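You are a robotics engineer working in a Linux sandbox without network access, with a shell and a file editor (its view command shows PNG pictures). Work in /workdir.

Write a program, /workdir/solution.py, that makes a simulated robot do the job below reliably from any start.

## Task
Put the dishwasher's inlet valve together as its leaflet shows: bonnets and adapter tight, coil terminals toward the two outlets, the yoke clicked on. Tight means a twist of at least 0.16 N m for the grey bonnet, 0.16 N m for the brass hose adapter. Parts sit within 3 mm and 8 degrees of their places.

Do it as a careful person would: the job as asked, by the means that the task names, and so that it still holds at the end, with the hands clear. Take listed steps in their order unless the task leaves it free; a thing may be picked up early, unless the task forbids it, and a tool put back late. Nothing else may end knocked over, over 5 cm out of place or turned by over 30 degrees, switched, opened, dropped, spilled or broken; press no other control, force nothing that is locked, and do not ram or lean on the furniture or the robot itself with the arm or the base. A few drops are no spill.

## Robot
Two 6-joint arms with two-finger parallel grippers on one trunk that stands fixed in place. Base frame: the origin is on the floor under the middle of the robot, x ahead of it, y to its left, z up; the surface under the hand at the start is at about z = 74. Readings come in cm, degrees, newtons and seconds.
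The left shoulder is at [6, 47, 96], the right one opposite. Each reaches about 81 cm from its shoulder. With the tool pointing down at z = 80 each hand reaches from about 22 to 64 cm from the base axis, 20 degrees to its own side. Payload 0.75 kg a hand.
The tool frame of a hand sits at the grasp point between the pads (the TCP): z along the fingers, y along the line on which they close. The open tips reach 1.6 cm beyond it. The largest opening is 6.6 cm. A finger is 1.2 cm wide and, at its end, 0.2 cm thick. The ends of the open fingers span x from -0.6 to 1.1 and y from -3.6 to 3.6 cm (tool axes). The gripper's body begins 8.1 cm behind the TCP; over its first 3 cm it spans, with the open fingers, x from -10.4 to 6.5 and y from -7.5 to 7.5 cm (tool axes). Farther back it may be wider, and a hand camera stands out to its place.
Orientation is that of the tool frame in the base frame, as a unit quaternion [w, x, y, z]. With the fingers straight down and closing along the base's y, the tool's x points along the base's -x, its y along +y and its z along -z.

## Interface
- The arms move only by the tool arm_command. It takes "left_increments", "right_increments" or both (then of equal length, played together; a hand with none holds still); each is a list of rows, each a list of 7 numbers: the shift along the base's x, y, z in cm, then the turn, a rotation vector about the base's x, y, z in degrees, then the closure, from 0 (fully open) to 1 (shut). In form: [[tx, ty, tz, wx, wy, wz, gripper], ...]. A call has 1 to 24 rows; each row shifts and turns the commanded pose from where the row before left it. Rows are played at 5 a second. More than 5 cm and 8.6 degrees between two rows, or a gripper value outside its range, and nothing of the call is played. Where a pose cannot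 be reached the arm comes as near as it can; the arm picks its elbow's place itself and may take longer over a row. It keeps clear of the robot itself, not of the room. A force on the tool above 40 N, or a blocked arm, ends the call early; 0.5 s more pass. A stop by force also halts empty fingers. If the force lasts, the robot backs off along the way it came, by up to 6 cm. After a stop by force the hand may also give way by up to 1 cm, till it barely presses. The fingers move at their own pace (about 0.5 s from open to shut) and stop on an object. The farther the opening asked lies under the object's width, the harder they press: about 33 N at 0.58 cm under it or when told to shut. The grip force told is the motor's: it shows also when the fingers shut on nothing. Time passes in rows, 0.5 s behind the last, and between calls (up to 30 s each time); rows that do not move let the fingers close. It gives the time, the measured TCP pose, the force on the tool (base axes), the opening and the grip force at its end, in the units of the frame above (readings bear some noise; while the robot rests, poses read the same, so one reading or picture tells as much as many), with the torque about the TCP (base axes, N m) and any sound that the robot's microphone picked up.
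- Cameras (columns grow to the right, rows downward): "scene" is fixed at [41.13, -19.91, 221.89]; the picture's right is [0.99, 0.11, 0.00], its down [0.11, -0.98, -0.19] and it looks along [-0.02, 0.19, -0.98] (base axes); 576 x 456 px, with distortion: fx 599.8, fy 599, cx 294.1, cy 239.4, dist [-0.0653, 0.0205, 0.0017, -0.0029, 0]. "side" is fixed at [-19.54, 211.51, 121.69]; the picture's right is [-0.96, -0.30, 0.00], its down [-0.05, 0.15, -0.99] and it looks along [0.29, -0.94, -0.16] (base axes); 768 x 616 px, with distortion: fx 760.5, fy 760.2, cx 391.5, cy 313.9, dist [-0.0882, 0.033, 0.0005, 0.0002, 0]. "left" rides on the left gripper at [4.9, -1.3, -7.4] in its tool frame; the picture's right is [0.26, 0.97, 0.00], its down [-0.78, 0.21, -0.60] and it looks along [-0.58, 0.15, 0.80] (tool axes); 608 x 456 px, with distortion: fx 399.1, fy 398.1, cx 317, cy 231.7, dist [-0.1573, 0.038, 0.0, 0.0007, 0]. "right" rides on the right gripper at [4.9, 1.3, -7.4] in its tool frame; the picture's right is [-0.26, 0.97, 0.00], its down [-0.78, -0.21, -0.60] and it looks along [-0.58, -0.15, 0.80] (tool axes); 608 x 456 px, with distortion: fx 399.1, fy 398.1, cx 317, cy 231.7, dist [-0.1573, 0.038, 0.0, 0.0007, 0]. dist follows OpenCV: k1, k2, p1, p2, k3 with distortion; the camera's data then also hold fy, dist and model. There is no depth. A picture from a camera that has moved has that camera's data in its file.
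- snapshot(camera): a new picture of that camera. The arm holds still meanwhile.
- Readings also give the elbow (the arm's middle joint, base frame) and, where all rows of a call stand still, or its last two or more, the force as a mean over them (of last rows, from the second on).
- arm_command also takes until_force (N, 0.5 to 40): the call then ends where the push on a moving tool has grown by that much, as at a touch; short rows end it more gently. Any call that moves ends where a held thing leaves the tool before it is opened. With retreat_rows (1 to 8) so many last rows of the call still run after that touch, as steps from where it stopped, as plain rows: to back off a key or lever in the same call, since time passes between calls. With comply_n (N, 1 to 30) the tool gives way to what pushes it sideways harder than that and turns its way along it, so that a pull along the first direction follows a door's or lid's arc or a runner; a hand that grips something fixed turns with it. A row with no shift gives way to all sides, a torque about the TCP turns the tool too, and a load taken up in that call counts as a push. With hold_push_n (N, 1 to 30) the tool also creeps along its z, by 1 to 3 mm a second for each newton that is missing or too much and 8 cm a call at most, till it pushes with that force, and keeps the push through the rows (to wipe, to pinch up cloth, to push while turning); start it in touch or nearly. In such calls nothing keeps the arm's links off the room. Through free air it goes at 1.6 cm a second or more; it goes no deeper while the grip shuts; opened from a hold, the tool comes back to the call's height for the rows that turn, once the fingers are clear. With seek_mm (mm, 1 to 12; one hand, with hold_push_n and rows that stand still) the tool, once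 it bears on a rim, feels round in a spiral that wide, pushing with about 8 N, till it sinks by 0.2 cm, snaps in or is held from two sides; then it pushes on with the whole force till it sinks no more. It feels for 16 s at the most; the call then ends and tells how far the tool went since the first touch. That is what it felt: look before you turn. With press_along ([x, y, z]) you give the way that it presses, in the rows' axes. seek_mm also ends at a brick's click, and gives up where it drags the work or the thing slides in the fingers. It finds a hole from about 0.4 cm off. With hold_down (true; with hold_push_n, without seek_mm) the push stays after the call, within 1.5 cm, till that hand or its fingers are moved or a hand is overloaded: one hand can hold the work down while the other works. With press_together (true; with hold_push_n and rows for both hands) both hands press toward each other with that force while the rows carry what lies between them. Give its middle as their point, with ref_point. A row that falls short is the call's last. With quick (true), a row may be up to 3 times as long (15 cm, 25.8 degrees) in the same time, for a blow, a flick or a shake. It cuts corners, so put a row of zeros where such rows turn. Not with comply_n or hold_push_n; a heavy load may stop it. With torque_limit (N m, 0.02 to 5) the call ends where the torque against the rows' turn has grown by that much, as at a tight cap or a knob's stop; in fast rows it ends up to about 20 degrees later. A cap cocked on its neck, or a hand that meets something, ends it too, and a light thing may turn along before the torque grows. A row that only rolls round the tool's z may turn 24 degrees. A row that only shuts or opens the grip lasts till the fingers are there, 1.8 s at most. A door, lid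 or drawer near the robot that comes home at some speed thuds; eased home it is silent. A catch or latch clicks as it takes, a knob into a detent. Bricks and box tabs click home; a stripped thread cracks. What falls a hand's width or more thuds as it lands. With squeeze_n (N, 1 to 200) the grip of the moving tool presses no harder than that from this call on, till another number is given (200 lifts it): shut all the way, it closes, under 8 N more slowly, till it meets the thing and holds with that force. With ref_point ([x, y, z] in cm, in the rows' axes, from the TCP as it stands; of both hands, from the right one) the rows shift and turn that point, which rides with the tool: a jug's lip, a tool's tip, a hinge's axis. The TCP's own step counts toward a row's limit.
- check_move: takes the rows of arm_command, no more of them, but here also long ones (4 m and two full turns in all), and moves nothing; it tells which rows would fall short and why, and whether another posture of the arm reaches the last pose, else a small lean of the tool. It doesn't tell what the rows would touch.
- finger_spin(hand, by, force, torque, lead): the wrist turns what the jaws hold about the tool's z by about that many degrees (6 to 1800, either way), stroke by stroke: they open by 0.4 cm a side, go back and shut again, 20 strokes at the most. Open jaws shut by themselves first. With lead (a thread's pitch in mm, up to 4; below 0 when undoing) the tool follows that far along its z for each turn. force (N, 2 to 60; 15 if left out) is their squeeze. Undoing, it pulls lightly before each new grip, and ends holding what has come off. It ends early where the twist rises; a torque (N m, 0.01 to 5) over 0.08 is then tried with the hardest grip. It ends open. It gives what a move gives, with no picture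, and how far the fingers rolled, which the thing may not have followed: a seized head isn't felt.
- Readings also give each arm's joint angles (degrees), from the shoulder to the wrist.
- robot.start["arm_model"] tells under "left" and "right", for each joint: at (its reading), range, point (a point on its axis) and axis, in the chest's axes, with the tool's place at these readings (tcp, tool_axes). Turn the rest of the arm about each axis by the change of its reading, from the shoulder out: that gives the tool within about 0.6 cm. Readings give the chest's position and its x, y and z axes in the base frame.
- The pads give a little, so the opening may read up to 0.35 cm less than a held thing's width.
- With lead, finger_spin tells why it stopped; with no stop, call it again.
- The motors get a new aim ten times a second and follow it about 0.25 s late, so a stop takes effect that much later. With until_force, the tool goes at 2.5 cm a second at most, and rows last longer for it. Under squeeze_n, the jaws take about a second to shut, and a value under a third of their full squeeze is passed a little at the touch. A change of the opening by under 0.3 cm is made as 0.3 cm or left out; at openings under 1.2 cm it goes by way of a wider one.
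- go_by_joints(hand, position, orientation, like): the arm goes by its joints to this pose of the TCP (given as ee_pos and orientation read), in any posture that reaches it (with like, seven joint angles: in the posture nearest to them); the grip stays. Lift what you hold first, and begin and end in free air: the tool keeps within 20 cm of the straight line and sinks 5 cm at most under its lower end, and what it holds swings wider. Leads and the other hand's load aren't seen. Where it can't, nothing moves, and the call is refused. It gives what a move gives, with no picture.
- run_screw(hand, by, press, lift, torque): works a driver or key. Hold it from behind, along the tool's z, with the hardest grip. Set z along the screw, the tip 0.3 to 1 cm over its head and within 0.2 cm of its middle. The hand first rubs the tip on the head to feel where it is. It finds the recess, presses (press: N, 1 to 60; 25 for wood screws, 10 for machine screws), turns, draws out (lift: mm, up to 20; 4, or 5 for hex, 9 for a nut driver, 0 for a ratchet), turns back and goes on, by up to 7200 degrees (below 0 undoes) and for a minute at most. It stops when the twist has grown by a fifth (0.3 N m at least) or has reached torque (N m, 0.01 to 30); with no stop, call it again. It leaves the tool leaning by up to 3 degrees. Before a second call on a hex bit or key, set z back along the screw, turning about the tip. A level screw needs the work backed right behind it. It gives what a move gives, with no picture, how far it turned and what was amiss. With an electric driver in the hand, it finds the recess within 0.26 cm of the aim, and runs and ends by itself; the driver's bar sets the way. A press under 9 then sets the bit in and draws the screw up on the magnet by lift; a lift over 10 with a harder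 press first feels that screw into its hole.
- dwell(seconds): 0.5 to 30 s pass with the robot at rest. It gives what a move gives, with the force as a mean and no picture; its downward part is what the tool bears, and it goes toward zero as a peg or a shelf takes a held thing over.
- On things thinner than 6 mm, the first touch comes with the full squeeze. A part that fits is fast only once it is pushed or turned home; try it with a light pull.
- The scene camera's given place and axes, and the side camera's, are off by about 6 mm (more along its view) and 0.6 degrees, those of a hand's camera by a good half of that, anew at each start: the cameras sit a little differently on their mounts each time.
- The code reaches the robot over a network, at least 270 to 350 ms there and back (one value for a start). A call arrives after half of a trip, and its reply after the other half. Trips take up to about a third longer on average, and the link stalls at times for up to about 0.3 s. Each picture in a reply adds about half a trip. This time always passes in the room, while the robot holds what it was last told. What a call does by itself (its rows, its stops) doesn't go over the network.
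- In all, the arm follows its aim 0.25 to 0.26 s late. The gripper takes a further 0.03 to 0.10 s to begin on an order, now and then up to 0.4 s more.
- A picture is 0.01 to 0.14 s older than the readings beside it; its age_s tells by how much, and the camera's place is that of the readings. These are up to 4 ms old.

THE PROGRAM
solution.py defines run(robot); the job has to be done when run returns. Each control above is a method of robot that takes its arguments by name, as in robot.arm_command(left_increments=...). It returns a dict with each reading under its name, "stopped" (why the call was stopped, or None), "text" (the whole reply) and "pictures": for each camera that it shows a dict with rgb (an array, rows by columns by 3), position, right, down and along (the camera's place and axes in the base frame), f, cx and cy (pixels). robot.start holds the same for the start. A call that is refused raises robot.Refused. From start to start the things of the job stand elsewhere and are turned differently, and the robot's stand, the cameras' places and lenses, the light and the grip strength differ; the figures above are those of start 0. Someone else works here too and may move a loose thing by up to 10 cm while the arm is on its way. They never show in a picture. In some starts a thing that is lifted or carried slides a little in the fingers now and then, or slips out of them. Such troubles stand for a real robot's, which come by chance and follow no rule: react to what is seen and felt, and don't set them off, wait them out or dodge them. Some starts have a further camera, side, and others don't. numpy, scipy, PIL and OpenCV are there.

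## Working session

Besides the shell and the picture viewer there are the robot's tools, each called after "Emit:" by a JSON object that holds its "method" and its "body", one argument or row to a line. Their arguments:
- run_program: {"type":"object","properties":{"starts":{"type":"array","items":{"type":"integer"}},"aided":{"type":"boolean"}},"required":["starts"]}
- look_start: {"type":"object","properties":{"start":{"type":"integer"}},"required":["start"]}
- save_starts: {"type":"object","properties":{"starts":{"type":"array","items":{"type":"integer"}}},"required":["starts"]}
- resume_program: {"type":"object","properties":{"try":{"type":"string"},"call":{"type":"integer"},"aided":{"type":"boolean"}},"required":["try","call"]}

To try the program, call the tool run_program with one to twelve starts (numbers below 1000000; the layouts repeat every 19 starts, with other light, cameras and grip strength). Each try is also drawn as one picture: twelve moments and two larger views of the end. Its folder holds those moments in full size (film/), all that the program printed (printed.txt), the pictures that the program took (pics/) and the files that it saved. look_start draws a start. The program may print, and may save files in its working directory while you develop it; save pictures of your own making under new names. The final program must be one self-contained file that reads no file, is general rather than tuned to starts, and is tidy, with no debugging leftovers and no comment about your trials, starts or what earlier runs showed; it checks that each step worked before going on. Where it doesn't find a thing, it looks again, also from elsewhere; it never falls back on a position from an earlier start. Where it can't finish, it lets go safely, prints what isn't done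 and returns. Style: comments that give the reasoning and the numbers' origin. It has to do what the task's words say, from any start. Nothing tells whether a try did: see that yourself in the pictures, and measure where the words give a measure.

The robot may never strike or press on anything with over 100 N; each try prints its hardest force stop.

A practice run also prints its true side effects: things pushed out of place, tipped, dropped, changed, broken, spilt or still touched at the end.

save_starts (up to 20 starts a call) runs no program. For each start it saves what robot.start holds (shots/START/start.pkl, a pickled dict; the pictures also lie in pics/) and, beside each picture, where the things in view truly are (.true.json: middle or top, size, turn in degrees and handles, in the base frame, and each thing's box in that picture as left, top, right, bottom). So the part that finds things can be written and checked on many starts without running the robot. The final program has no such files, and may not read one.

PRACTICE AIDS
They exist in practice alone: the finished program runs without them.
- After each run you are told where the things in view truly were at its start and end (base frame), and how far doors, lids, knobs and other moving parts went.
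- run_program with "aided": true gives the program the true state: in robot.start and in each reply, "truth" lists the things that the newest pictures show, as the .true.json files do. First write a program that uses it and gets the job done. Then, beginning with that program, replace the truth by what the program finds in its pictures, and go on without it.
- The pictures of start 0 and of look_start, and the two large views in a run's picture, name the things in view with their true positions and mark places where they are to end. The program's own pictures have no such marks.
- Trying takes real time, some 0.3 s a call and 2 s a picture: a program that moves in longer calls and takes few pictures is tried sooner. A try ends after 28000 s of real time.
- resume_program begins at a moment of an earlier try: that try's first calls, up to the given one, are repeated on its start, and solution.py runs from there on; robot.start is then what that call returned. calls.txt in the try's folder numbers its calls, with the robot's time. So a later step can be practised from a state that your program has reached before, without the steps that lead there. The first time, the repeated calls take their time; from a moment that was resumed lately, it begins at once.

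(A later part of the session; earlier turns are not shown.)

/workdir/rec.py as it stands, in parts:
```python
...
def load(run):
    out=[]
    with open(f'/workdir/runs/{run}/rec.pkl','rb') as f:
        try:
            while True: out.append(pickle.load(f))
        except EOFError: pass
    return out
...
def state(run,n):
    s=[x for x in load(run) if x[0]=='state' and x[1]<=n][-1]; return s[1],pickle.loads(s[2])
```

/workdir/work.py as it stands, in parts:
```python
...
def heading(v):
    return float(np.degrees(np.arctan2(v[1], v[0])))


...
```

```bash
cd /workdir && cat lab.py rec.py rr.py rp.py mont.py; ls runs | tail -30; ls runs/044_start35 | head; ls runs/044_start35/pics | wc -l
```

```text
"""dev harness: recording robot wrapper and tracing (truth is only logged)"""
import pickle,sys,time,traceback,builtins
from work import *
import work
np.set_printoptions(precision=2,suppress=True,linewidth=190)
from shapes_dev import place_of
G=dict(R=None,bench=None)
class Rec:
    def __init__(s,robot): s.r=robot; s.start=robot.start; s.truth=robot.start.get('truth'); s.Refused=robot.Refused; s.n=0; s.t=0; s.pics=0; G['R']=s
    def __getattr__(s,name):
        if name.startswith('_'): raise AttributeError(name)
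        def f(**k):
            try: r=getattr(s.r,name)(**k)
            except s.Refused as e:
                log('   refused',name,str(e)[:200]); record(('refused',s.n,name,k,str(e))); raise
            s.n+=1; s.t=r.get('t',s.t)
            record(('reply',s.n,name,k,{**r,'pictures':{c:{a:b for a,b in p.items() if a!='rgb'} for c,p in r.get('pictures',{}).items()}}))
            if r.get('truth'): s.truth=r['truth']
            extra=[l for l in r['text'].split('\n') if l and not l.startswith(('left_','right_','chest','t:','stop')) and 'joints allow' not in l]
            if name=='snapshot': s.pics+=1
            elif r.get('stopped') or extra: log(f'   <{s.n}>',(r.get('stopped') or '')[:110],*extra)
            return r
        return f
    def __getstate__(s): return dict(n=s.n,truth=s.truth,t=s.t,pics=s.pics)
    def __setstate__(s,d): s.__dict__.update(d)
def record(x):
    with open('rec.pkl','ab') as f: pickle.dump(x,f)
def log(*a,**k):
    with open('log.txt','a') as f: builtins.print(*a,file=f,**k)
KINDS={'inlet valve body':BODY,'green flow restrictor':RESTRICTOR,'yellow strainer':STRAINER,'brass hose adapter':ADAPTER,'red diaphragm':DIAPHRAGM,'steel plunger':PLUNGER,'grey bonnet':BONNET,'blue coil':BLUE_COIL,'orange coil':ORANGE_COIL,'black yoke':YOKE,'plunger block':BLOCK}
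def kind_named(n): return next(k for k in vars(work).values() if isinstance(k,Kind) and k.name==n)
Kind.__reduce__=lambda k:(kind_named,(k.name,))
def truth(t):
    L=[x for x in G['R'].truth or [] if KINDS.get(x['name']) is t.kind]
    return min(L,key=lambda x:norm(x['centre']-t.middle)) if L else None
def err(t):
    x=truth(t)
    if not x: return ''
    e=(apply(t.pose,inv(place_of(x))[:3,:3]@(x['centre']-place_of(x)[:3,3]))-x['centre'])*10
    return f"err{e.round(1)} tilt {angle_between(t.pose[:3,2],Z):.0f}/{x['tilt']}"
def rel(t):
    x=truth(t); y=truth(G['bench'].body)
    return x and y and f"true {apply(inv(place_of(y)),x['centre'])} t{x['tilt']} y{wrap(x['yaw']-y['yaw']):.0f} body{y['centre'][:2]} {y['yaw']}"
def N(): return f"[{G['R'].n}]"
def wrapm(cls,name,after=None,before=None):
    f=getattr(cls,name)
    def g(s,*a,**k):
        if before: before(s,*a,**k)
        r=f(s,*a,**k)
        if after: after(s,r,*a,**k)
        return r
    setattr(cls,name,g)
def trace():
    def m(s,r,shot,t,slack): s.lastm=getattr(s,'lastm',[])+[f's{r.support:.2f}v{r.in_view:.2f}']
    wrapm(Bench,'measure',m); wrapm(Bench,'__init__',lambda s,*a:G.update(bench=s))
    f=Bench.check
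    def check(s,shot,t):
        p0=t.middle; s.lastm=[]; r=f(s,shot,t)
        log(f'  {N()} {t.kind.name}',r,*s.lastm,'d',((t.middle-p0)*10).round(1),err(t))
        if r is False or (len(s.lastm)>1 and r and norm(t.middle-p0)>.3): keep(shot,t,'miss' if r is False else 'jump')
        return r
    Bench.check=check
    wrapm(Arm,'aim',lambda s,r,T,tol:log(f'  {N()} aimed',(-s.miss(T)*10).round(1)))
    wrapm(Hands,'descend',lambda s,r,arm,goal,gate,*a,**k:log(f'  {N()} down {gate:.1f}',(-arm.miss(goal())*10).round(1),'F',arm.force,rel(arm.held) if arm.held else ''))
    wrapm(Arm,'bear_down',None,lambda s,d:log(f'  {N()} bear {d:.2f} F',s.force))
    wrapm(Hands,'grip',lambda s,r,arm,t,g,w,sq:log(f' {N()} gripped {t.kind.name} {arm.name} tilt {angle_between(arm.pose[:3,2],-Z):.0f} pitch {angle_between(g[:3,2],-Z):.0f} w {arm.width}/{w} at',arm.pose[:3,3],'q',arm.joints.round()),
          lambda s,arm,t,g,w,sq:log(f' {N()} to grip {t.kind.name} {arm.name} at',t.middle,f'tilt {angle_between((t.pose@g)[:3,2],-Z):.0f} pitch {angle_between(g[:3,2],-Z):.0f}'))
    f2=Arm.play
    def play(s,rows,**k):
        q=s.joints[5]; r=f2(s,rows,**k)
        if 'hold_push_n' in k or 'until_force' in k: log(f'  {N()} roll {s.joints[5]-q:.0f} {"STOP" if r else ""} z {s.pose[2,3]:.2f} F',s.force,'T %.2f'%(s.torque@-s.pose[:3,2]),'w',s.width,[(x['centre'],x['yaw']) for x in s.robot.truth or [] if 'body' in x['name'] or norm(x['centre']-s.pose[:3,3])<2.8 and ('bonnet' in x['name'] or 'adapter' in x['name'] or 'yoke' in x['name'])])
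        return r
    Arm.play=play
    wrapm(Hands,'set_down',lambda s,r,arm:log(f' {N()} set down',arm.pose[:3,3]),lambda s,arm:log(f' {N()} to set down'))
    wrapm(Hands,'insert',lambda s,r,arm,seat,spin:log(f' {N()} inserted',(inv(s.body.pose)@arm.held.pose)[:3,3],rel(arm.held)),lambda s,arm,seat,spin:log(f' {N()} to insert'))
    wrapm(Hands,'slide_body',lambda s,r,arm,h,g,w,pl:log(f' {N()} slid body',s.body.pose[:3,3],'wanted',pl[:3,3],'yaw off %.0f'%rotvec(s.body.pose@inv(pl))[2]))
    wrapm(Job,'finish',lambda s,r,seat:log(f'== {N()} t={G["R"].t:.0f} done {seat.kind.name}',seat.part.local[:3,3],rel(seat.part)))
    wrapm(Job,'relocate',lambda s,r,t,seat:log(f' {N()} relocated {t.kind.name} lost={t.lost}',t.middle,err(t)),lambda s,t,seat:log(f' {N()} to relocate {t.kind.name}',t.middle))
    wrapm(Finder,'find',lambda s,r,t,shots,*a:(r or len(shots)>1) and log(f' {N()} find {t.kind.name}',r,t.middle,err(t)))
    wrapm(Finder,'calibrate',lambda s,r,b:log(f' {N()} calibrated',b.middle,err(b),*(a.tool.offsets.round(1) for a in s.bench.arms.values())))
    wrapm(Finder,'search_valve',lambda s,r,t,seat:log(f' {N()} VALVE search {t.kind.name}',r,G.get('rating'),apply(t.local,t.kind.middle) if r else '',err(t) if r else '',rel(t)),lambda s,t,seat:record(('valve',G['R'].n,pickle.dumps((s,t,seat)))))
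    f3=work.likeliest
    def lk(g,S):
        r=f3(g,S); G['rating']=round(float(r[0]),2); return r
    work.likeliest=lk
    wrapm(Job,'advance',None,lambda s,seat:record(('state',G['R'].n,pickle.dumps(s))))
    wrapm(Arm,'shut',lambda s,r,sq:log(f'  {N()} shut',s.width))
    def pr(*a):
        log('!!',N(),*a); builtins.print(N(),*a)
    work.print=pr
def keep(shot,t,tag):
    """saves a picture with the believed outline"""
    im=shot.picture.rgb[:,:,::-1].copy(); b=G['bench']
    _,_,uv,_,_=shot.picture.outline(t.shape,inv(shot.camera)@t.pose,shot.in_front(b.solids(t)))
    for u in uv: cv2.circle(im,tuple(np.round(u).astype(int).tolist()),1,(255,0,255),-1)
    cv2.imwrite(f'{tag}_{G["R"].n}_{t.kind.name.replace(" ","_")}.png',im)
def inject(robot,count):
    """lets parts slip over the valve"""
    rng=np.random.default_rng(int(abs(robot.start['left_ee_pos'][0]*1e4+robot.start['right_ee_pos'][1]*100)))
    w=np.array([1,1,2,.7,.7,.7,.7,2,2,2,2,2.5]); chosen=set(rng.choice(12,count,False,w/w.sum()).tolist()); A={}
    steps=leaflet_steps()
    def before(s,arm,seat,spin):
        k=next(i for i,x in enumerate(steps) if x.kind is seat.kind and x.at==seat.at)
        A.clear()
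        if k in chosen: chosen.discard(k); A.update(left=1 if rng.random()<.6 else int(rng.integers(2,4)),at=apply(s.body.pose,(*seat.at,0)))
    wrapm(Hands,'insert',lambda *a:A.clear(),before)
    f=Arm.send
    def send(s,commands):
        if A and s.held:
            A['left']-=1
            if A['left']==0:
                d=np.array([norm((apply(s.tool.frames(q)[-1]@s.held.local,s.held.kind.middle)-A['at'])[:2]) for q in commands]); A.clear()
                near=np.flatnonzero(d<7); near=near[:max(1,len(near)-2)]; k=int(rng.choice(near)) if len(near) else len(d)-1
                f(s,list(commands[:k+1]))
                for c in (max(0,1-(s.width+.5)/6.6),)*2+(1,): s.robot.arm_command(**{s.name+'_increments':[[0]*6+[float(c)]]})
                log('!!',N(),'INJECTED',s.held.kind.name,'d %.1f'%d[k],'height %.1f'%(s.held.middle[2]-74))
                s.play([np.zeros(6)]); return f(s,list(commands[k:]))
        return f(s,commands)
    Arm.send=send
def faulty(robot): inject(robot,4); main(robot)
def main(robot):
    cv2.setNumThreads(1); trace(); R=Rec(robot); record(('start',0,{k:v for k,v in robot.start.items() if k!='pictures'})); t0=time.process_time()
    try: work.run(R)
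    except Exception: log(traceback.format_exc()); builtins.print(traceback.format_exc()[-900:])
    builtins.print('calls',R.n,'pics',R.pics,'t',R.t,'cpu %.0f'%(time.process_time()-t0),'MB',__import__('resource').getrusage(0).ru_maxrss//1024)
"""reads a traced run's rec.pkl"""
from lab import *
import glob
def load(run):
    out=[]
    with open(f'/workdir/runs/{run}/rec.pkl','rb') as f:
        try:
            while True: out.append(pickle.load(f))
        except EOFError: pass
    return out
def replies(run): return {x[1]:x for x in load(run) if x[0]=='reply'}
def state(run,n):
    s=[x for x in load(run) if x[0]=='state' and x[1]<=n][-1]; return s[1],pickle.loads(s[2])
"""python3 rr.py RUN first last: replies with the true state of what is near the hand"""
from rec import *
R=replies(sys.argv[1])
for n in range(int(sys.argv[2]),int(sys.argv[3])+1):
    _,_,name,k,r=R[n]
    if name=='snapshot': print(n,'snap'); continue
    h=k.get('hand') or ('left' if 'left_increments' in k else 'right'); T=r.get('truth') or []
    body=next((x for x in T if 'valve body' in x['name']),None); near=[x for x in T if x['name'] in KINDS and x is not body and norm(np.array(x['centre'][:2])-r[h+'_ee_pos'][:2])<3.5]
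    near=sorted(near,key=lambda x:-x['centre'][2])[:int(sys.argv[4]) if len(sys.argv)>4 else 1]
    print(n,name[:3],len(k.get(h+'_increments',[])),{a:b for a,b in k.items() if a in('hold_push_n','torque_limit')}.values().__repr__()[12:-1],r[h+'_ee_pos'],r[h+'_force'],r[h+'_wrist_torque'],r[h+'_gripper_width'],
      body and (body['centre'][:2],body['yaw'],body['tilt']),[(x['name'].split()[-1],apply(inv(place_of(body)),x['centre']).round(2).tolist() if body else x['centre'],x['yaw'],x['tilt']) for x in near],'STOP' if r['stopped'] else '',*[l for l in r['text'].split('\n') if 'heard' in l])
"""pictures of a run by call number"""
import glob,json,sys,cv2,numpy as np
from mont import mont
def files(run):
    calls=[int(l.split()[0]) for l in open(f'/workdir/runs/{run}/calls.txt') if 'snapshot' in l]
    F=sorted((f for f in glob.glob(f'/workdir/runs/{run}/pics/*.png') if not f.split('/')[-1].startswith('000')),key=lambda f:int(f.split('/')[-1].split('_')[0]))
    return dict(zip(calls,F))
def data(f):
    d=json.load(open(f[:-4]+'.json')); d['rgb']=cv2.imread(f)[:,:,::-1]; return d
if __name__=='__main__':
    F=files(sys.argv[1]); ims=[]
    for c in sys.argv[4:]:
        im=cv2.imread(F[int(c)]); cv2.putText(im,c,(3,20),0,.7,(0,255,255),2); ims.append(im)
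    mont(ims,'/workdir/v/a.png',int(sys.argv[2]),float(sys.argv[3]))
import sys,cv2,numpy as np
def mont(files,out,cols=3,scale=1,rot=False):
    ims=[]
    for f in files:
        im=cv2.imread(f) if isinstance(f,str) else f
        if rot: im=im[::-1,::-1].copy()
        if scale!=1: im=cv2.resize(im,None,fx=scale,fy=scale,interpolation=cv2.INTER_CUBIC if scale>1 else cv2.INTER_AREA)
        if isinstance(f,str): cv2.putText(im,f.split('/')[-1][:-4],(3,14),0,0.5,(0,255,255),1)
        ims.append(im)
    H=max(i.shape[0] for i in ims);W=max(i.shape[1] for i in ims)
    ims=[np.pad(i,((0,H-i.shape[0]),(0,W-i.shape[1]),(0,0))) for i in ims]
    while len(ims)%cols: ims.append(ims[0]*0)
    cv2.imwrite(out,np.vstack([np.hstack(ims[i:i+cols]) for i in range(0,len(ims),cols)]))
if __name__=='__main__':
    a=sys.argv
    mont(a[5:],a[1],int(a[2]),float(a[3]),int(a[4]))
041_start18
041_start25
041_start27
042_start10
042_start25
042_start27
043_start14
043_start19
043_start21
043_start23
043_start24
043_start25
043_start26
043_start27
043_start28
043_start29
043_start30
043_start31
044_start32
044_start33
044_start34
044_start35
044_start36
044_start37
044_start38
044_start39
044_start40
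044_start41
044_start42
044_start43
calls.txt
film
film.png
log.txt
pics
printed.txt
rec.pkl
solution.py
1476
```

```bash
cd /workdir && cat src/i_plan.py
```

```text
# ----------------------------------------------------------------------------
# Choosing grasps and places to set things down
# ----------------------------------------------------------------------------
GAP = 1.2  # the open fingers are this much wider than the part
PLUMB_REACH = (31.0, 55.0)  # from a shoulder, with the fingers straight down and the elbow well bent
FOOTPRINT = np.array([(-6.2, -4.8), (6.2, 7.4)])  # of the body with its outlets
VIEW = np.array([-0.58, 0, 0.8])  # of the hand cameras, in the tool's axes
COMPASS = np.array([turn(angle * Z) for angle in range(0, 360, 15)])
HAND_CORNERS = np.array([(x, y, high[2]) for low, high in HAND_BOXES for x in (low[0], high[0])
                         for y in (low[1], high[1])])


class Grasps:
    """All the ways to take one kind of part, as tool poses in the part's frame (but for its like turns)."""

    def __init__(self, kind):
        rows = []
        for number, (point, axis, width) in enumerate(kind.grips):
            closing = np.eye(4) if axis is None else pose(rotation=swing(Y, axis))
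            for depth, pitch, flip in itertools.product((0.6, 0.35, 0.1), range(-180, 180, 15), (0, 180)):
                if flip and len(kind.spins) > 1:
                    continue
                # What is to be screwed is held on the roll axis; the rest in the middle of the fingertips.
                across = 0.05 if kind.screws and pitch == 0 else 0.33
                tool = pose(point) @ closing @ turn(pitch * Y) @ DOWN @ turn(flip * Z) @ shift(-across, 0, depth - TIP)
                if kind.shape.distance(apply(tool, hand_points(width + 0.3))).min() > 0.03:
                    fits = number == 0 and abs(pitch) <= kind.slant
                    rows.append((tool, width, fits, 40 * (0.6 - depth) + 4 * number + 100 * (width > 4.5)))
        self.tools, self.widths, self.fits, self.costs = map(np.array, zip(*rows))


grasps_of = functools.lru_cache(maxsize=None)(Grasps)


def tip_height(tools, widths):
    """The z of the opened fingers' lowest corner."""
    up = tools[..., 2, :]
    return (up[..., 3] + TIP * up[..., 2] + np.minimum(-0.12 * up[..., 0], 0.86 * up[..., 0])
            - np.abs(up[..., 1]) * ((widths + GAP) / 2 + 0.23))


def pose_cost(arm, tools, widths, rise=6.0):
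    """How awkward each of a stack of tool poses is; infinite where the arm or the table rules it out."""
    joints = arm.tool.joints_for(tools)
    room = np.minimum(joint_room(joints), joint_room(arm.tool.joints_for(shift(z=rise) @ tools)))
    up, tips = tools[..., 2, :], tip_height(tools, widths)
    body = up[..., 3] + (up[..., :3] @ HAND_CORNERS.T).min(-1)
    tilt = np.degrees(np.arccos(np.clip(-up[..., 2], -1, 1)))
    # The pads turn a part that they don't meet squarely, so the closing axis should be level.
    # A camera that looks nearly level can't tell how far off things are.
    cost = (tilt + 150 * np.abs(up[..., 1]) + 100 * (0.6 + up[..., :3] @ VIEW).clip(min=0) + 150 / (room.clip(min=0) + 2)
            + 0.04 * np.abs(joints[..., 5]) + 0.1 * np.abs(joints[..., 3]))
    return np.where((room > 1.5) & (tips > TABLE + 0.1) & (body > TABLE + 0.6) & (tilt < 60), cost, np.inf)


def beside_body(places, points):
    """How far each point is from the body's footprint, for each of a stack of its poses."""
    local = (points[:, :2] - places[..., None, :2, 3]) @ places[..., :2, :2]
    return np.linalg.norm(local - local.clip(*FOOTPRINT), axis=-1)


def revisits(part, places):
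    """How often a part has already lain much as in each of a stack of poses, to no avail."""
    axes = [2] if part.kind.round else [0, 2]
    return sum((np.linalg.norm(places[..., :2, 3] - haunt[:2, 3], axis=-1) < 4)
               & (np.sum(places[..., :3, axes] * haunt[:3, axes], -2).min(-1) > 0.75) for haunt in part.haunts)


def first(option):
    return option[0]


class Planner:
    def __init__(self, bench):
        self.bench, self.body = bench, bench.body
        self.reserved = np.zeros((0, 4, 4))  # poses of the body's footprint that are to be kept free
        self.setbacks = 0  # since the last step that was done
        self.random = np.random.default_rng(0)
        # The table is convex, so it is there wherever things stood around.
        self.table = ConvexHull(np.concatenate([apply(thing.pose, thing.kind.points)[:, :2] for thing in bench.present]))

    def on_table(self, points):
        """How far within the known table each point lies."""
        return -(points[..., :2] @ self.table.equations[:, :2].T + self.table.equations[:, 2]).max(-1)

    def screw_room(self, arm, places):
        """For a pose of the body, or a stack, how far its three threads are within where a hand can screw."""
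        axes = (places @ np.transpose([(*at, 0, 1) for at in (INLET, *SEATS)])).swapaxes(-1, -2)[..., :3]
        reach = np.linalg.norm((axes - arm.shoulder)[..., :2], axis=-1)
        # The camera mount swings 11.5 cm wide of the axis, 15.5 cm over the table.
        aloft = self.bench.frontier(axes.reshape(-1, 3) + (11.5, 0, 15.5)).reshape(reach.shape) - 1
        return np.min([reach - PLUMB_REACH[0], PLUMB_REACH[1] - reach, aloft], axis=(0, -1))

    @property
    def worker(self):
        """The arm that does the screwing."""
        return max(self.bench.arms.values(), key=lambda arm: self.screw_room(arm, self.body.pose))

    @property
    def body_is_handy(self):
        return self.screw_room(self.worker, self.body.pose) > 0

    def shuffled(self, costs):
        """What has failed again and again is better tried another way."""
        return costs + self.random.uniform(0, 15 * max(self.setbacks - 1, 0), costs.shape)

    def hand_fits(self, tool, width, part, margin):
        """Whether the open hand can come straight down to a pose without touching anything but the part."""
        points = apply(tool, hand_points(round(float(width), 1)))
        return self.bench.gap(np.concatenate([points + height * Z for height in (0, 0.8, 1.8, 3)]), [part]) > margin

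    def pick_options(self, arm, part):
        """A function that gives, for the index of a grasp, its cheapest turn that is clear: (cost, tool in the part)."""
        grasps = grasps_of(part.kind)
        tools = part.kind.spins[:, None] @ grasps.tools
        costs = self.shuffled(pose_cost(arm, part.pose @ tools, grasps.widths) + grasps.costs)

        @functools.lru_cache(maxsize=None)
        def best(index):
            width = grasps.widths[index] + GAP
            for margin, extra in ((0.8, 0), (0.2, 25)):
                for spin, in cheapest(costs[:, index]):
                    tool = part.pose @ tools[spin, index]
                    raised = apply(inv(part.pose) @ shift(z=1.5) @ tool, hand_points(round(float(width), 1)))
                    if part.shape.distance(raised).min() > 0.2 and self.hand_fits(tool, width, part, margin):
                        return costs[spin, index] + extra, tools[spin, index]
            return np.inf, None

        return costs.min(0), best

    def fit_option(self, arm, seat, part, grasp, width):
        """The best way to bring a part, held by a grasp, into its seat: (cost, its turn in the body)."""
        if seat.kind.screws and (angle_between(grasp[:3, 2], -Z) > 5 or norm(grasp[:2, 3]) > 0.45):
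            return np.inf, None
        tools = self.body.pose @ shift(*seat.at, seat.free) @ part.kind.spins @ grasp
        costs = pose_cost(arm, tools, width, seat.gates[0] - seat.free + STROKE)
        if seat.kind.screws:
            # Screwing starts at the far end of the hand's roll.
            costs += np.where(arm is self.worker, 0.5 * np.abs(arm.tool.joints_for(tools)[:, 5] + 150), np.inf)
        for margin, extra in ((0.6, 0), (0.1, 10)):
            for spin, in cheapest(costs):
                # The fingertips may come to rest on a rim a little early.
                if self.hand_fits(shift(z=0.3) @ tools[spin], width + GAP, part, margin):
                    return costs[spin] + extra, part.kind.spins[spin]
        return np.inf, None

    def elbow_room(self, spots, part):
        """How far each spot on the table is from all else."""
        points = np.c_[spots, np.full(len(spots), TABLE + 0.25)]
        others = [(thing.shape, thing.pose) for thing in self.bench.present if thing is not part]
        return np.min([self.bench.frontier(points) - 3, *beside_body(self.reserved, points) - 2,
                       *(shape.distance(apply(inv(place), points + height * Z))
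                         for shape, place in others for height in (0, 1))], 0)

    def spots(self, part):
        """Free spots on the table, and the cost of working from each."""
        spots = PLAN[::8, ::8, :2].reshape(-1, 2)
        spots = spots[self.on_table(spots) > 1]
        room = self.elbow_room(spots, part) - part.kind.radius
        reach = np.linalg.norm(spots - self.worker.shoulder[:2], axis=1)
        beyond = (reach - PLUMB_REACH[1] + 1).clip(min=0)
        costs = (40 * (beyond > 0) + 15 * beyond + 5 * (PLUMB_REACH[0] + 3 - reach).clip(min=0)
                 + 12 * (5 - room).clip(min=0) + 0.7 * np.linalg.norm(spots - part.middle[:2], axis=1))
        return spots[room > 0.7], costs[room > 0.7]

    def righting_cost(self, part, rests, moves, exactly=False):
        """How awkward it is to take a fallen part, in each of a stack of poses, with a hand that can turn it up.

        `exactly` also minds the things around, for a single pose.
        """
        side = rests[..., :3, :3] @ part.kind.next_up(moves)
        headings = np.round(np.degrees(np.arctan2(side[..., 1], side[..., 0])) / 15).astype(int) % 24
        slanted = COMPASS[headings] @ turn(45 * Y) @ DOWN @ shift(z=-TIP)
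        slanted[..., :3, 3] += (rests @ (*part.kind.middle, 1))[..., :3] + 0.5 * Z
        tools = [slanted, slanted @ turn(180 * Z)]
        return np.min([pose_cost(arm, tool, 2.0) + (np.inf if exactly and not self.hand_fits(tool, 5, part, 0.6) else 0)
                       for arm in self.bench.arms.values() for tool in tools], 0).clip(max=250)

    def place_option(self, arm, part, grasp, width, spots, spot_costs):
        """The most useful way to set down a part held by a grasp: (cost, pose to let go in, pose it comes to rest in)."""
        kind, stances = part.kind, []
        for (rest, moves), spin in itertools.product(kind.rests, kind.spins[::max(len(kind.spins) // 2, 1)]):
            rest = rest @ spin
            for lean in {0} if moves else {0, kind.lean, -kind.lean}:
                stance = kind.standing(turn(lean * (rest @ grasp)[:3, 1]) @ pose(rotation=rest[:3, :3]))
                # Where the fingertips would touch the table first, the part falls the last few millimetres.
                fall = max(0.1 - tip_height(stance @ grasp, width), 0)
                if (stance @ grasp)[2, 2] < -0.5 and abs((stance @ grasp)[2, 1]) < 0.2 and fall < 0.6:
                    stances.append((shift(z=fall) @ stance, rest, abs(lean) + 100 * fall, moves))
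        reach = np.linalg.norm(spots - arm.shoulder[:2], axis=1)
        near = np.flatnonzero(reach < 72)
        near = near[np.argsort(spot_costs[near] + 2 * reach[near].clip(min=55))][:60]
        if not stances or not len(near):
            return np.inf, None, None
        frames = np.array([shift(*spot, TABLE) for spot in spots[near]])[:, None] @ COMPASS
        costs = np.array([pose_cost(arm, shift(z=0.2) @ frames @ stance @ grasp, width, 4.0) + cost + spot_costs[near, None]
                          + 100 * revisits(part, frames @ rest)
                          + (300 * moves + self.righting_cost(part, frames @ rest, moves) if moves else 0)
                          for stance, rest, cost, moves in stances])
        choice = (np.inf, None, None)
        for index, spot, yaw in cheapest(costs, 300):
            cost, moves = costs[index, spot, yaw], stances[index][3]
            stance, rest = (frames[spot, yaw] @ each for each in stances[index][:2])
            if cost < choice[0] and self.hand_fits(stance @ grasp, width + GAP, part, 0.8):
                if moves:
                    cost += self.righting_cost(part, rest, moves, True) - self.righting_cost(part, rest, moves)
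                choice = min(choice, (cost, stance, rest), key=first)
        return choice

    def direct(self, parts, seat):
        """The best grasp from which one of the parts goes straight into the seat: (cost, arm, part, grasp, width)."""
        choice, grasps = (np.inf,), grasps_of(seat.kind)
        for arm, part in itertools.product(self.bench.arms.values(), parts):
            bounds, best = self.pick_options(arm, part)
            for index, in cheapest(np.where(grasps.fits, bounds, np.inf)):
                if bounds[index] < choice[0]:
                    cost = self.fit_option(arm, seat, part, grasps.tools[index], grasps.widths[index])[0]
                    if cost + bounds[index] < choice[0]:
                        choice = min(choice, (cost + best(index)[0], arm, part, best(index)[1], grasps.widths[index]), key=first)
        return choice

    def relay(self, parts):
        """The best grasp for moving one of the parts to a handier place or onto its foot; returns as `direct`."""
        choice = (np.inf,)
        for part in parts:
            grasps, spots = grasps_of(part.kind), self.spots(part)
            for arm in self.bench.arms.values():
                bounds, best = self.pick_options(arm, part)
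                for index, in cheapest(bounds):
                    if bounds[index] < choice[0] and best(index)[0] < choice[0]:
                        cost = self.place_option(arm, part, grasps.tools[index], grasps.widths[index], *spots)[0]
                        choice = min(choice, (cost + best(index)[0], arm, part, best(index)[1], grasps.widths[index]), key=first)
        return choice

    def unblock(self, part):
        """The best grasp for moving something away from a part that no hand can get at; returns as `direct`."""
        self.reserved = pose(part.middle)[None]
        loose = [thing for thing in self.bench.present
                 if thing.parent is None and thing.kind.grips and thing not in (part, self.body)]
        for thing in sorted(loose, key=lambda thing: norm(thing.middle - part.middle)):
            if norm(thing.middle - part.middle) < 14 and (choice := self.relay([thing]))[0] < np.inf:
                return choice
        return (np.inf,)

    def next_grasp(self, parts, seat):
        """The grasp that best gets one of the parts on its way to a seat; returns as `direct`."""
        if (choice := self.direct([part for part in parts if part.kind is seat.kind], seat))[0] < np.inf:
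            return choice
        for part in parts:
            part.haunts.append(part.pose)
        choice = self.relay(parts)
        return choice if choice[0] < np.inf else self.unblock(parts[0])

    def body_move(self, handle):
        """The cheapest way to slide the body to where it can be worked on, gripping it by `handle`.

        Returns the arm, the grasp on the handle, its width, the body's poses on the way, and the parts in the way.
        """
        start, pivot = self.body.pose, pose(apply(self.body.pose, (*INLET, 0)))
        moves = np.array([(x, y, 0, 0, 0, yaw) for x in np.arange(-21, 22, 1.5) for y in np.arange(-21, 22, 1.5)
                          for yaw in range(-90, 91, 15)])
        ends = pivot @ np.array([step(move) for move in moves]) @ inv(pivot) @ start
        room = np.max([self.screw_room(arm, ends) for arm in self.bench.arms.values()], 0)
        corners = np.array([(x, y, 0, 1) for x in FOOTPRINT[:, 0] for y in FOOTPRINT[:, 1]])
        corners = (ends @ corners.T).swapaxes(1, 2)[..., :3]
        overhang = -self.on_table(corners).min(1)
        fit = (room > 1) & (overhang < 2) & (self.bench.frontier(corners.reshape(-1, 3)).reshape(-1, 4).min(1) > 2)
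        moves, room, overhang = moves[fit], room[fit], overhang[fit]
        paths = np.reshape([step(share * move) for move in moves for share in np.linspace(0.15, 1, 6)], (-1, 6, 4, 4))
        paths = pivot @ paths @ inv(pivot) @ start
        costs = (np.linalg.norm(moves[:, :2], axis=1) + 0.1 * np.abs(moves[:, 5])
                 + 8 * (3.5 - room).clip(min=0) + 4 * overhang.clip(min=0))
        blocked = {}
        for thing in self.bench.present:
            if thing.parent is None and thing is not self.body:
                gaps = beside_body(paths, apply(thing.pose, thing.kind.points[::5])).min(2)
                blocked[thing] = (gaps.min(1) < 0.5) | (gaps[:, -1] < 1.5)
                # Only the job's own parts may be moved out of the way.
                costs += np.where(blocked[thing], 30 if thing.kind.grips else np.inf, 3 * (3 - gaps[:, -1]).clip(min=0))
        grasps, holds = grasps_of(handle.kind), []
        for arm in self.bench.arms.values():
            bounds, best = self.pick_options(arm, handle)
            holds += [(*best(index), arm, grasps.widths[index]) for index, in cheapest(bounds, 25)]
        holds = sorted((hold for hold in holds if hold[1] is not None), key=first)
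        for index, in cheapest(self.shuffled(costs)):
            for _, grasp, arm, width in holds:
                tools = paths[index] @ inv(start) @ handle.pose @ grasp
                if np.isfinite(pose_cost(arm, tools, width)).all() and all(
                        self.bench.frontier(apply(tool, HAND_POINTS)).min() > 1 for tool in tools):
                    return arm, grasp, width, paths[index], [thing for thing in blocked if blocked[thing][index]]
        raise NoWay("there is no place to work on the valve body")
```

```bash
cd /workdir && head -40 runs/044_start35/log.txt | cut -c1-220; ls runs/044_start35/pics | head -50 | tr '\n' ' '; grep snapshot runs/044_start35/calls.txt | head -40 | awk '{print $1}' | tr '\n' ' '
```

```text
 [68] calibrated [31.18 11.54 76.65] err[16.8  2.5  0. ] tilt 0/0 [-0.9  0.6 -0.1  4.8 -2.1  2.5] [-0.2  0.8 -0.1  1.   0.6 -7.7]
 [68] find orange coil False [40.    4.24 75.5 ] err[96.  84.5  0. ] tilt 0/0
 [68] find blue coil False [40.    4.24 75.5 ] err[ 25.  170.5   0. ] tilt 0/0
 [68] find adapter False [40.    5.   75.92] err[-53.  40.   0.] tilt 0/0
 [72] find strainer True [29.86 25.43 75.05] err[15.6  2.3  0.1] tilt 0/0
 [72] find restrictor False [40.    5.   74.69] err[-56.  129.    0.5] tilt 0/0
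 [74] find diaphragm True [24.41 26.46 74.87] err[16.1  2.6 -0.1] tilt 0/0
 [76] find diaphragm True [53.86 23.54 74.86] err[16.6  3.4 -0.1] tilt 0/0
 [78] find plunger block True [44.58 22.41 74.83] err[16.8  3.1  0. ] tilt 0/0
 [80] find yoke True [53.73 13.86 74.95] err[16.3  2.6 -0. ] tilt 0/0
 [87] find bonnet True [44.17 12.81 75.78] err[14.6  0.5  0.6] tilt 107/107
 [93] find bonnet True [60.72 34.43 75.75] err[16.6 -0.3  1.3] tilt 107/107
 [95] find plunger True [35.54 29.65 75.97] err[16.4  0.5 -0.3] tilt 0/0
 [104] find plunger True [ 67.36 -28.77  74.59] err[ 232.6 -607.7  -14.1] tilt 90/0
 [104] to relocate orange coil [40.    4.24 75.5 ]
  [163] valve body True s0.87v3.62 d [ 0. -0.  0.] err[17.   0.6  0. ] tilt 0/0
  [163] valve body True s0.89v3.71 d [ 0. -0.  0.] err[17.   0.6  0. ] tilt 0/0
  [163] valve body True s0.88v3.69 d [ 0. -0.  0.] err[17.   0.6  0. ] tilt 0/0
 [163] VALVE search orange coil False 0.0   true [ -7.45 -12.27   1.5 ] t0 y-24 body[29.5, 11.3] 32.0
 [242] relocated orange coil lost=True [40.    4.24 75.5 ] err[96.  84.5  0. ] tilt 0/0
 [242] to relocate blue coil [40.    4.24 75.5 ]
  [292] valve body True s0.87v3.60 d [-0. -0.  0.] err[17.   0.6  0. ] tilt 0/0
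  [292] valve body True s0.90v3.72 d [0. 0. 0.] err[17.1  0.6  0. ] tilt 0/0
  [292] valve body True s0.87v3.70 d [-0.  0.  0.] err[17.   0.6  0. ] tilt 0/0
 [292] VALVE search blue coil False 0.0   true [ -5.99 -23.33   1.5 ] t0 y-74 body[29.5, 11.3] 32.0
 [383] relocated blue coil lost=True [40.    4.24 75.5 ] err[ 25.  170.5   0. ] tilt 0/0
 [383] to relocate adapter [40.    5.   75.92]
  [446] valve body True s0.89v3.60 d [ 0. -0. -0.] err[17.1  0.6  0. ] tilt 0/0
  [446] valve body True s0.89v3.71 d [-0. -0.  0.] err[17.   0.6  0. ] tilt 0/0
  [446] valve body True s0.88v3.33 d [ 0. -0.  0.] err[17.   0.6  0. ] tilt 0/0
 [446] VALVE search adapter False 0.0   true [  7.94 -15.76   1.9 ] t0 y53 body[29.5, 11.3] 32.0
 [535] relocated adapter lost=True [40.    5.   75.92] err[-53.  40.   0.] tilt 0/0
 [535] to relocate restrictor [40.    5.   74.69]
  [597] valve body True s0.86v3.62 d [ 0.  0. -0.] err[17.1  0.6  0. ] tilt 0/0
  [597] valve body True s0.89v3.71 d [0. 0. 0.] err[17.1  0.6  0. ] tilt 0/0
  [597] valve body True s0.88v3.69 d [-0. -0. -0.] err[17.1  0.6  0. ] tilt 0/0
 [597] VALVE search restrictor False 0.0   true [  3.48 -23.46   0.6 ] t0 y-86 body[29.5, 11.3] 32.0
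 [692] relocated restrictor lost=True [40.    5.   74.69] err[-56.  129.    0.5] tilt 0/0
!! [692] Setback: the restrictor is nowhere to be seen.
 [692] to relocate restrictor [40.    5.   74.69]
000_left.json 000_left.png 000_right.json 000_right.png 000_scene.json 000_scene.png 000_side.json 000_side.png 005_left.json 005_left.png 007_left.json 007_left.png 010_left.json 010_left.png 012_left.json 012_left.png 015_left.json 015_left.png 017_left.json 017_left.png 020_left.json 020_left.png 024_right.json 024_right.png 029_left.json 029_left.png 033_right.json 033_right.png 036_right.json 036_right.png 038_right.json 038_right.png 041_right.json 041_right.png 043_right.json 043_right.png 047_left.json 047_left.png 051_left.json 051_left.png 055_left.json 055_left.png 058_left.json 058_left.png 060_left.json 060_left.png 063_left.json 063_left.png 066_left.json 066_left.png 4 6 8 10 12 14 16 19 22 25 27 29 31 33 36 39 42 44 46 48 50 54 56 58 61 63 65 68 72 74 76 78 80 82 84 87 89 91 93 95 
```

```bash
cd /workdir && rm -f v/a.png && python3 rp.py 044_start35 4 0.6 4 6 8 10 12 14 16 19 22 25 27 29 31 33 36 39
```

```text
(no output)
```

View /workdir/v/a.png

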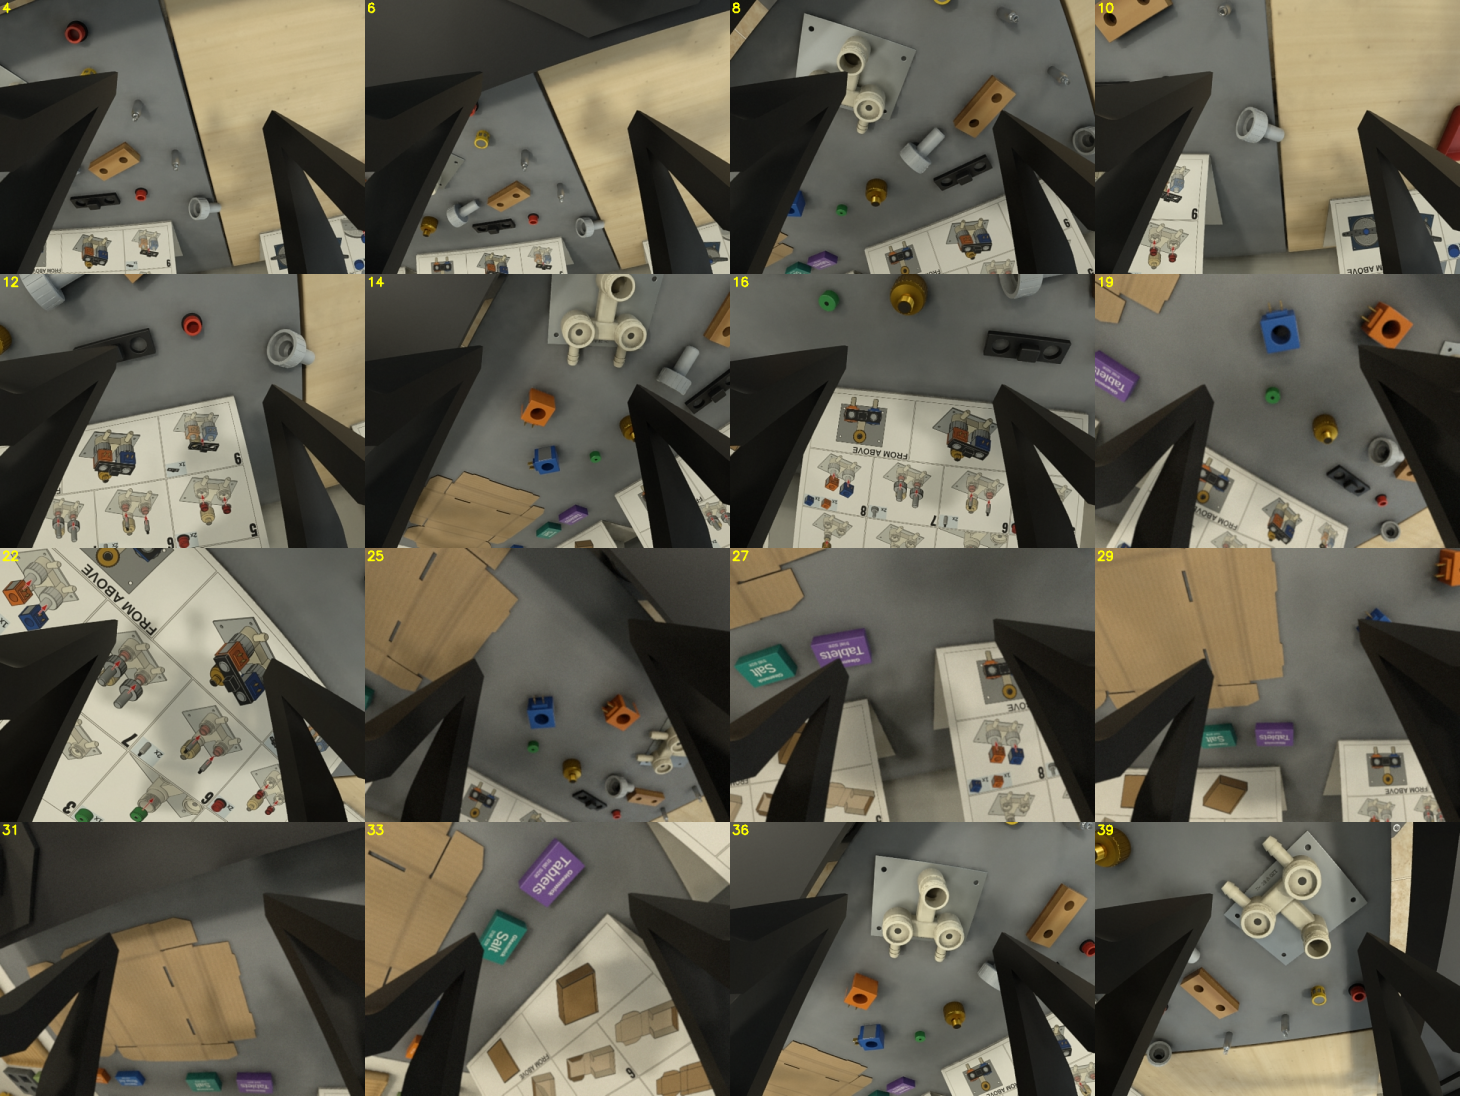

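```bash
cd /workdir && cat > t.py <<'E'
from rec import *
for s in range(32,44):
    n,job=state(f'044_start{s}',130)
    p=job.bench.leaflets[0][1]
    R=load(f'044_start{s}')
    T=R[0][2]['truth']
    print(s,n,p[:3,3],heading(p[:3,0]).round(),[(x['centre'],x['yaw']) for x in T if 'eaflet' in x['name']])
E
python3 t.py; cat sv.py collect.py
```

```text
"""offline survey data"""
import pickle
from work import *
import work
from mont import mont
from shapes_dev import place_of
np.set_printoptions(precision=2,suppress=True,linewidth=170)
KINDS={'inlet valve body':BODY,'green flow restrictor':RESTRICTOR,'yellow strainer':STRAINER,'brass hose adapter':ADAPTER,'red diaphragm':DIAPHRAGM,'steel plunger':PLUNGER,'grey bonnet':BONNET,'blue coil':BLUE_COIL,'orange coil':ORANGE_COIL,'black yoke':YOKE,'plunger block':BLOCK}
class Fake:
    def __init__(s,start): s.start=start
def load(i):
    out,truth,start=pickle.load(open(f'/workdir/surveys/{i}.pkl','rb')); b=Bench(Fake(start)); shots=[]
    for tag,name,q,w,d in out:
        s=Shot.__new__(Shot); d=dict(d); d['rgb']=cv2.imdecode(d['rgb'],1); s.arm=b.arms[name]; s.picture=Picture(d); s.joints=q; s.width=w; s.tag=tag; shots.append(s)
    return b,shots,truth
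import sys; sys.path.insert(0,'/workdir')
from lab import *
def run(robot):
    R=Rec(robot); b=Bench(R); F=Finder(b); out=[]; seen={}
    def keep(tag,shot):
        d=dict(R.log[-1][2]['pictures'][shot.arm.name]); d['rgb']=cv2.imencode('.png',d['rgb'])[1]; out.append((tag,shot.arm.name,shot.joints,shot.width,d)); R.log.clear()
        for t in R.truth: seen[(t['name'],tuple(t['centre']))]=t
    for a in b.arms.values(): a.go_by_joints(parking(a))
    for a in b.arms.values(): a.shut(200); print(a.reply[a.name+'_grip_force']); a.open(6.6)
    for shot in F.sweep(np.array([30,40,75.]),30): keep('sweep',shot)
    for t in seen.values():
        if t['name'] in KINDS: b.things.append(Thing(b.belief,KINDS[t['name']],place_of(t),.08))
    body=next(t for t in b.things if t.kind is BODY)
    for a in b.arms.values():
        for d in (27,25,23,21,20,20):
            try: keep('cal',F.shoot(a,body.middle,d))
            except Trouble as e: print(e)
    pickle.dump((out,list(seen.values()),{k:v for k,v in robot.start.items() if k!='pictures'}),open('survey.pkl','wb'))
    print(len(out),len(b.things),[(t['centre'],t['yaw'],t['size']) for t in seen.values() if t['name']=='valve leaflet'])Traceback (most recent call last):
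  File "/workdir/t.py", line 7, in <module>
    print(s,n,p[:3,3],heading(p[:3,0]).round(),[(x['centre'],x['yaw']) for x in T if 'eaflet' in x['name']])
                      ^^^^^^^^^^^^^^^^^^^^^^
AttributeError: 'float' object has no attribute 'round'
```

```bash
cd /workdir && cat > t.py <<'E'
from rec import *
for s in range(32,44):
    n,job=state(f'044_start{s}',130)
    p=job.bench.leaflets[0][1]
    R=load(f'044_start{s}')
    T=R[0][2]['truth']
    print(s,n,p[:3,3],round(heading(p[:3,0])),[(x['centre'],x['yaw']) for x in T if 'valve leaflet' in x['name']])
E
python3 t.py
```

```text
32 127 [64.9  -1.29 74.  ] 4 []
33 118 [71.91  5.91 74.  ] 9 []
34 130 [66.9  -2.21 74.  ] -4 []
35 104 [ 25.4 -17.   74. ] 0 []
36 122 [65.91  0.08 74.  ] -8 []
37 123 [66.15 15.32 74.  ] -7 []
38 118 [61.66 12.33 74.  ] -8 []
39 128 [62.4  -1.06 74.  ] 6 []
40 126 [67.15 14.49 74.  ] 1 []
41 117 [68.9  -4.26 74.  ] 1 []
42 124 [67.66  7.66 74.  ] 9 []
43 123 [59.9   5.56 74.  ] -6 []
```

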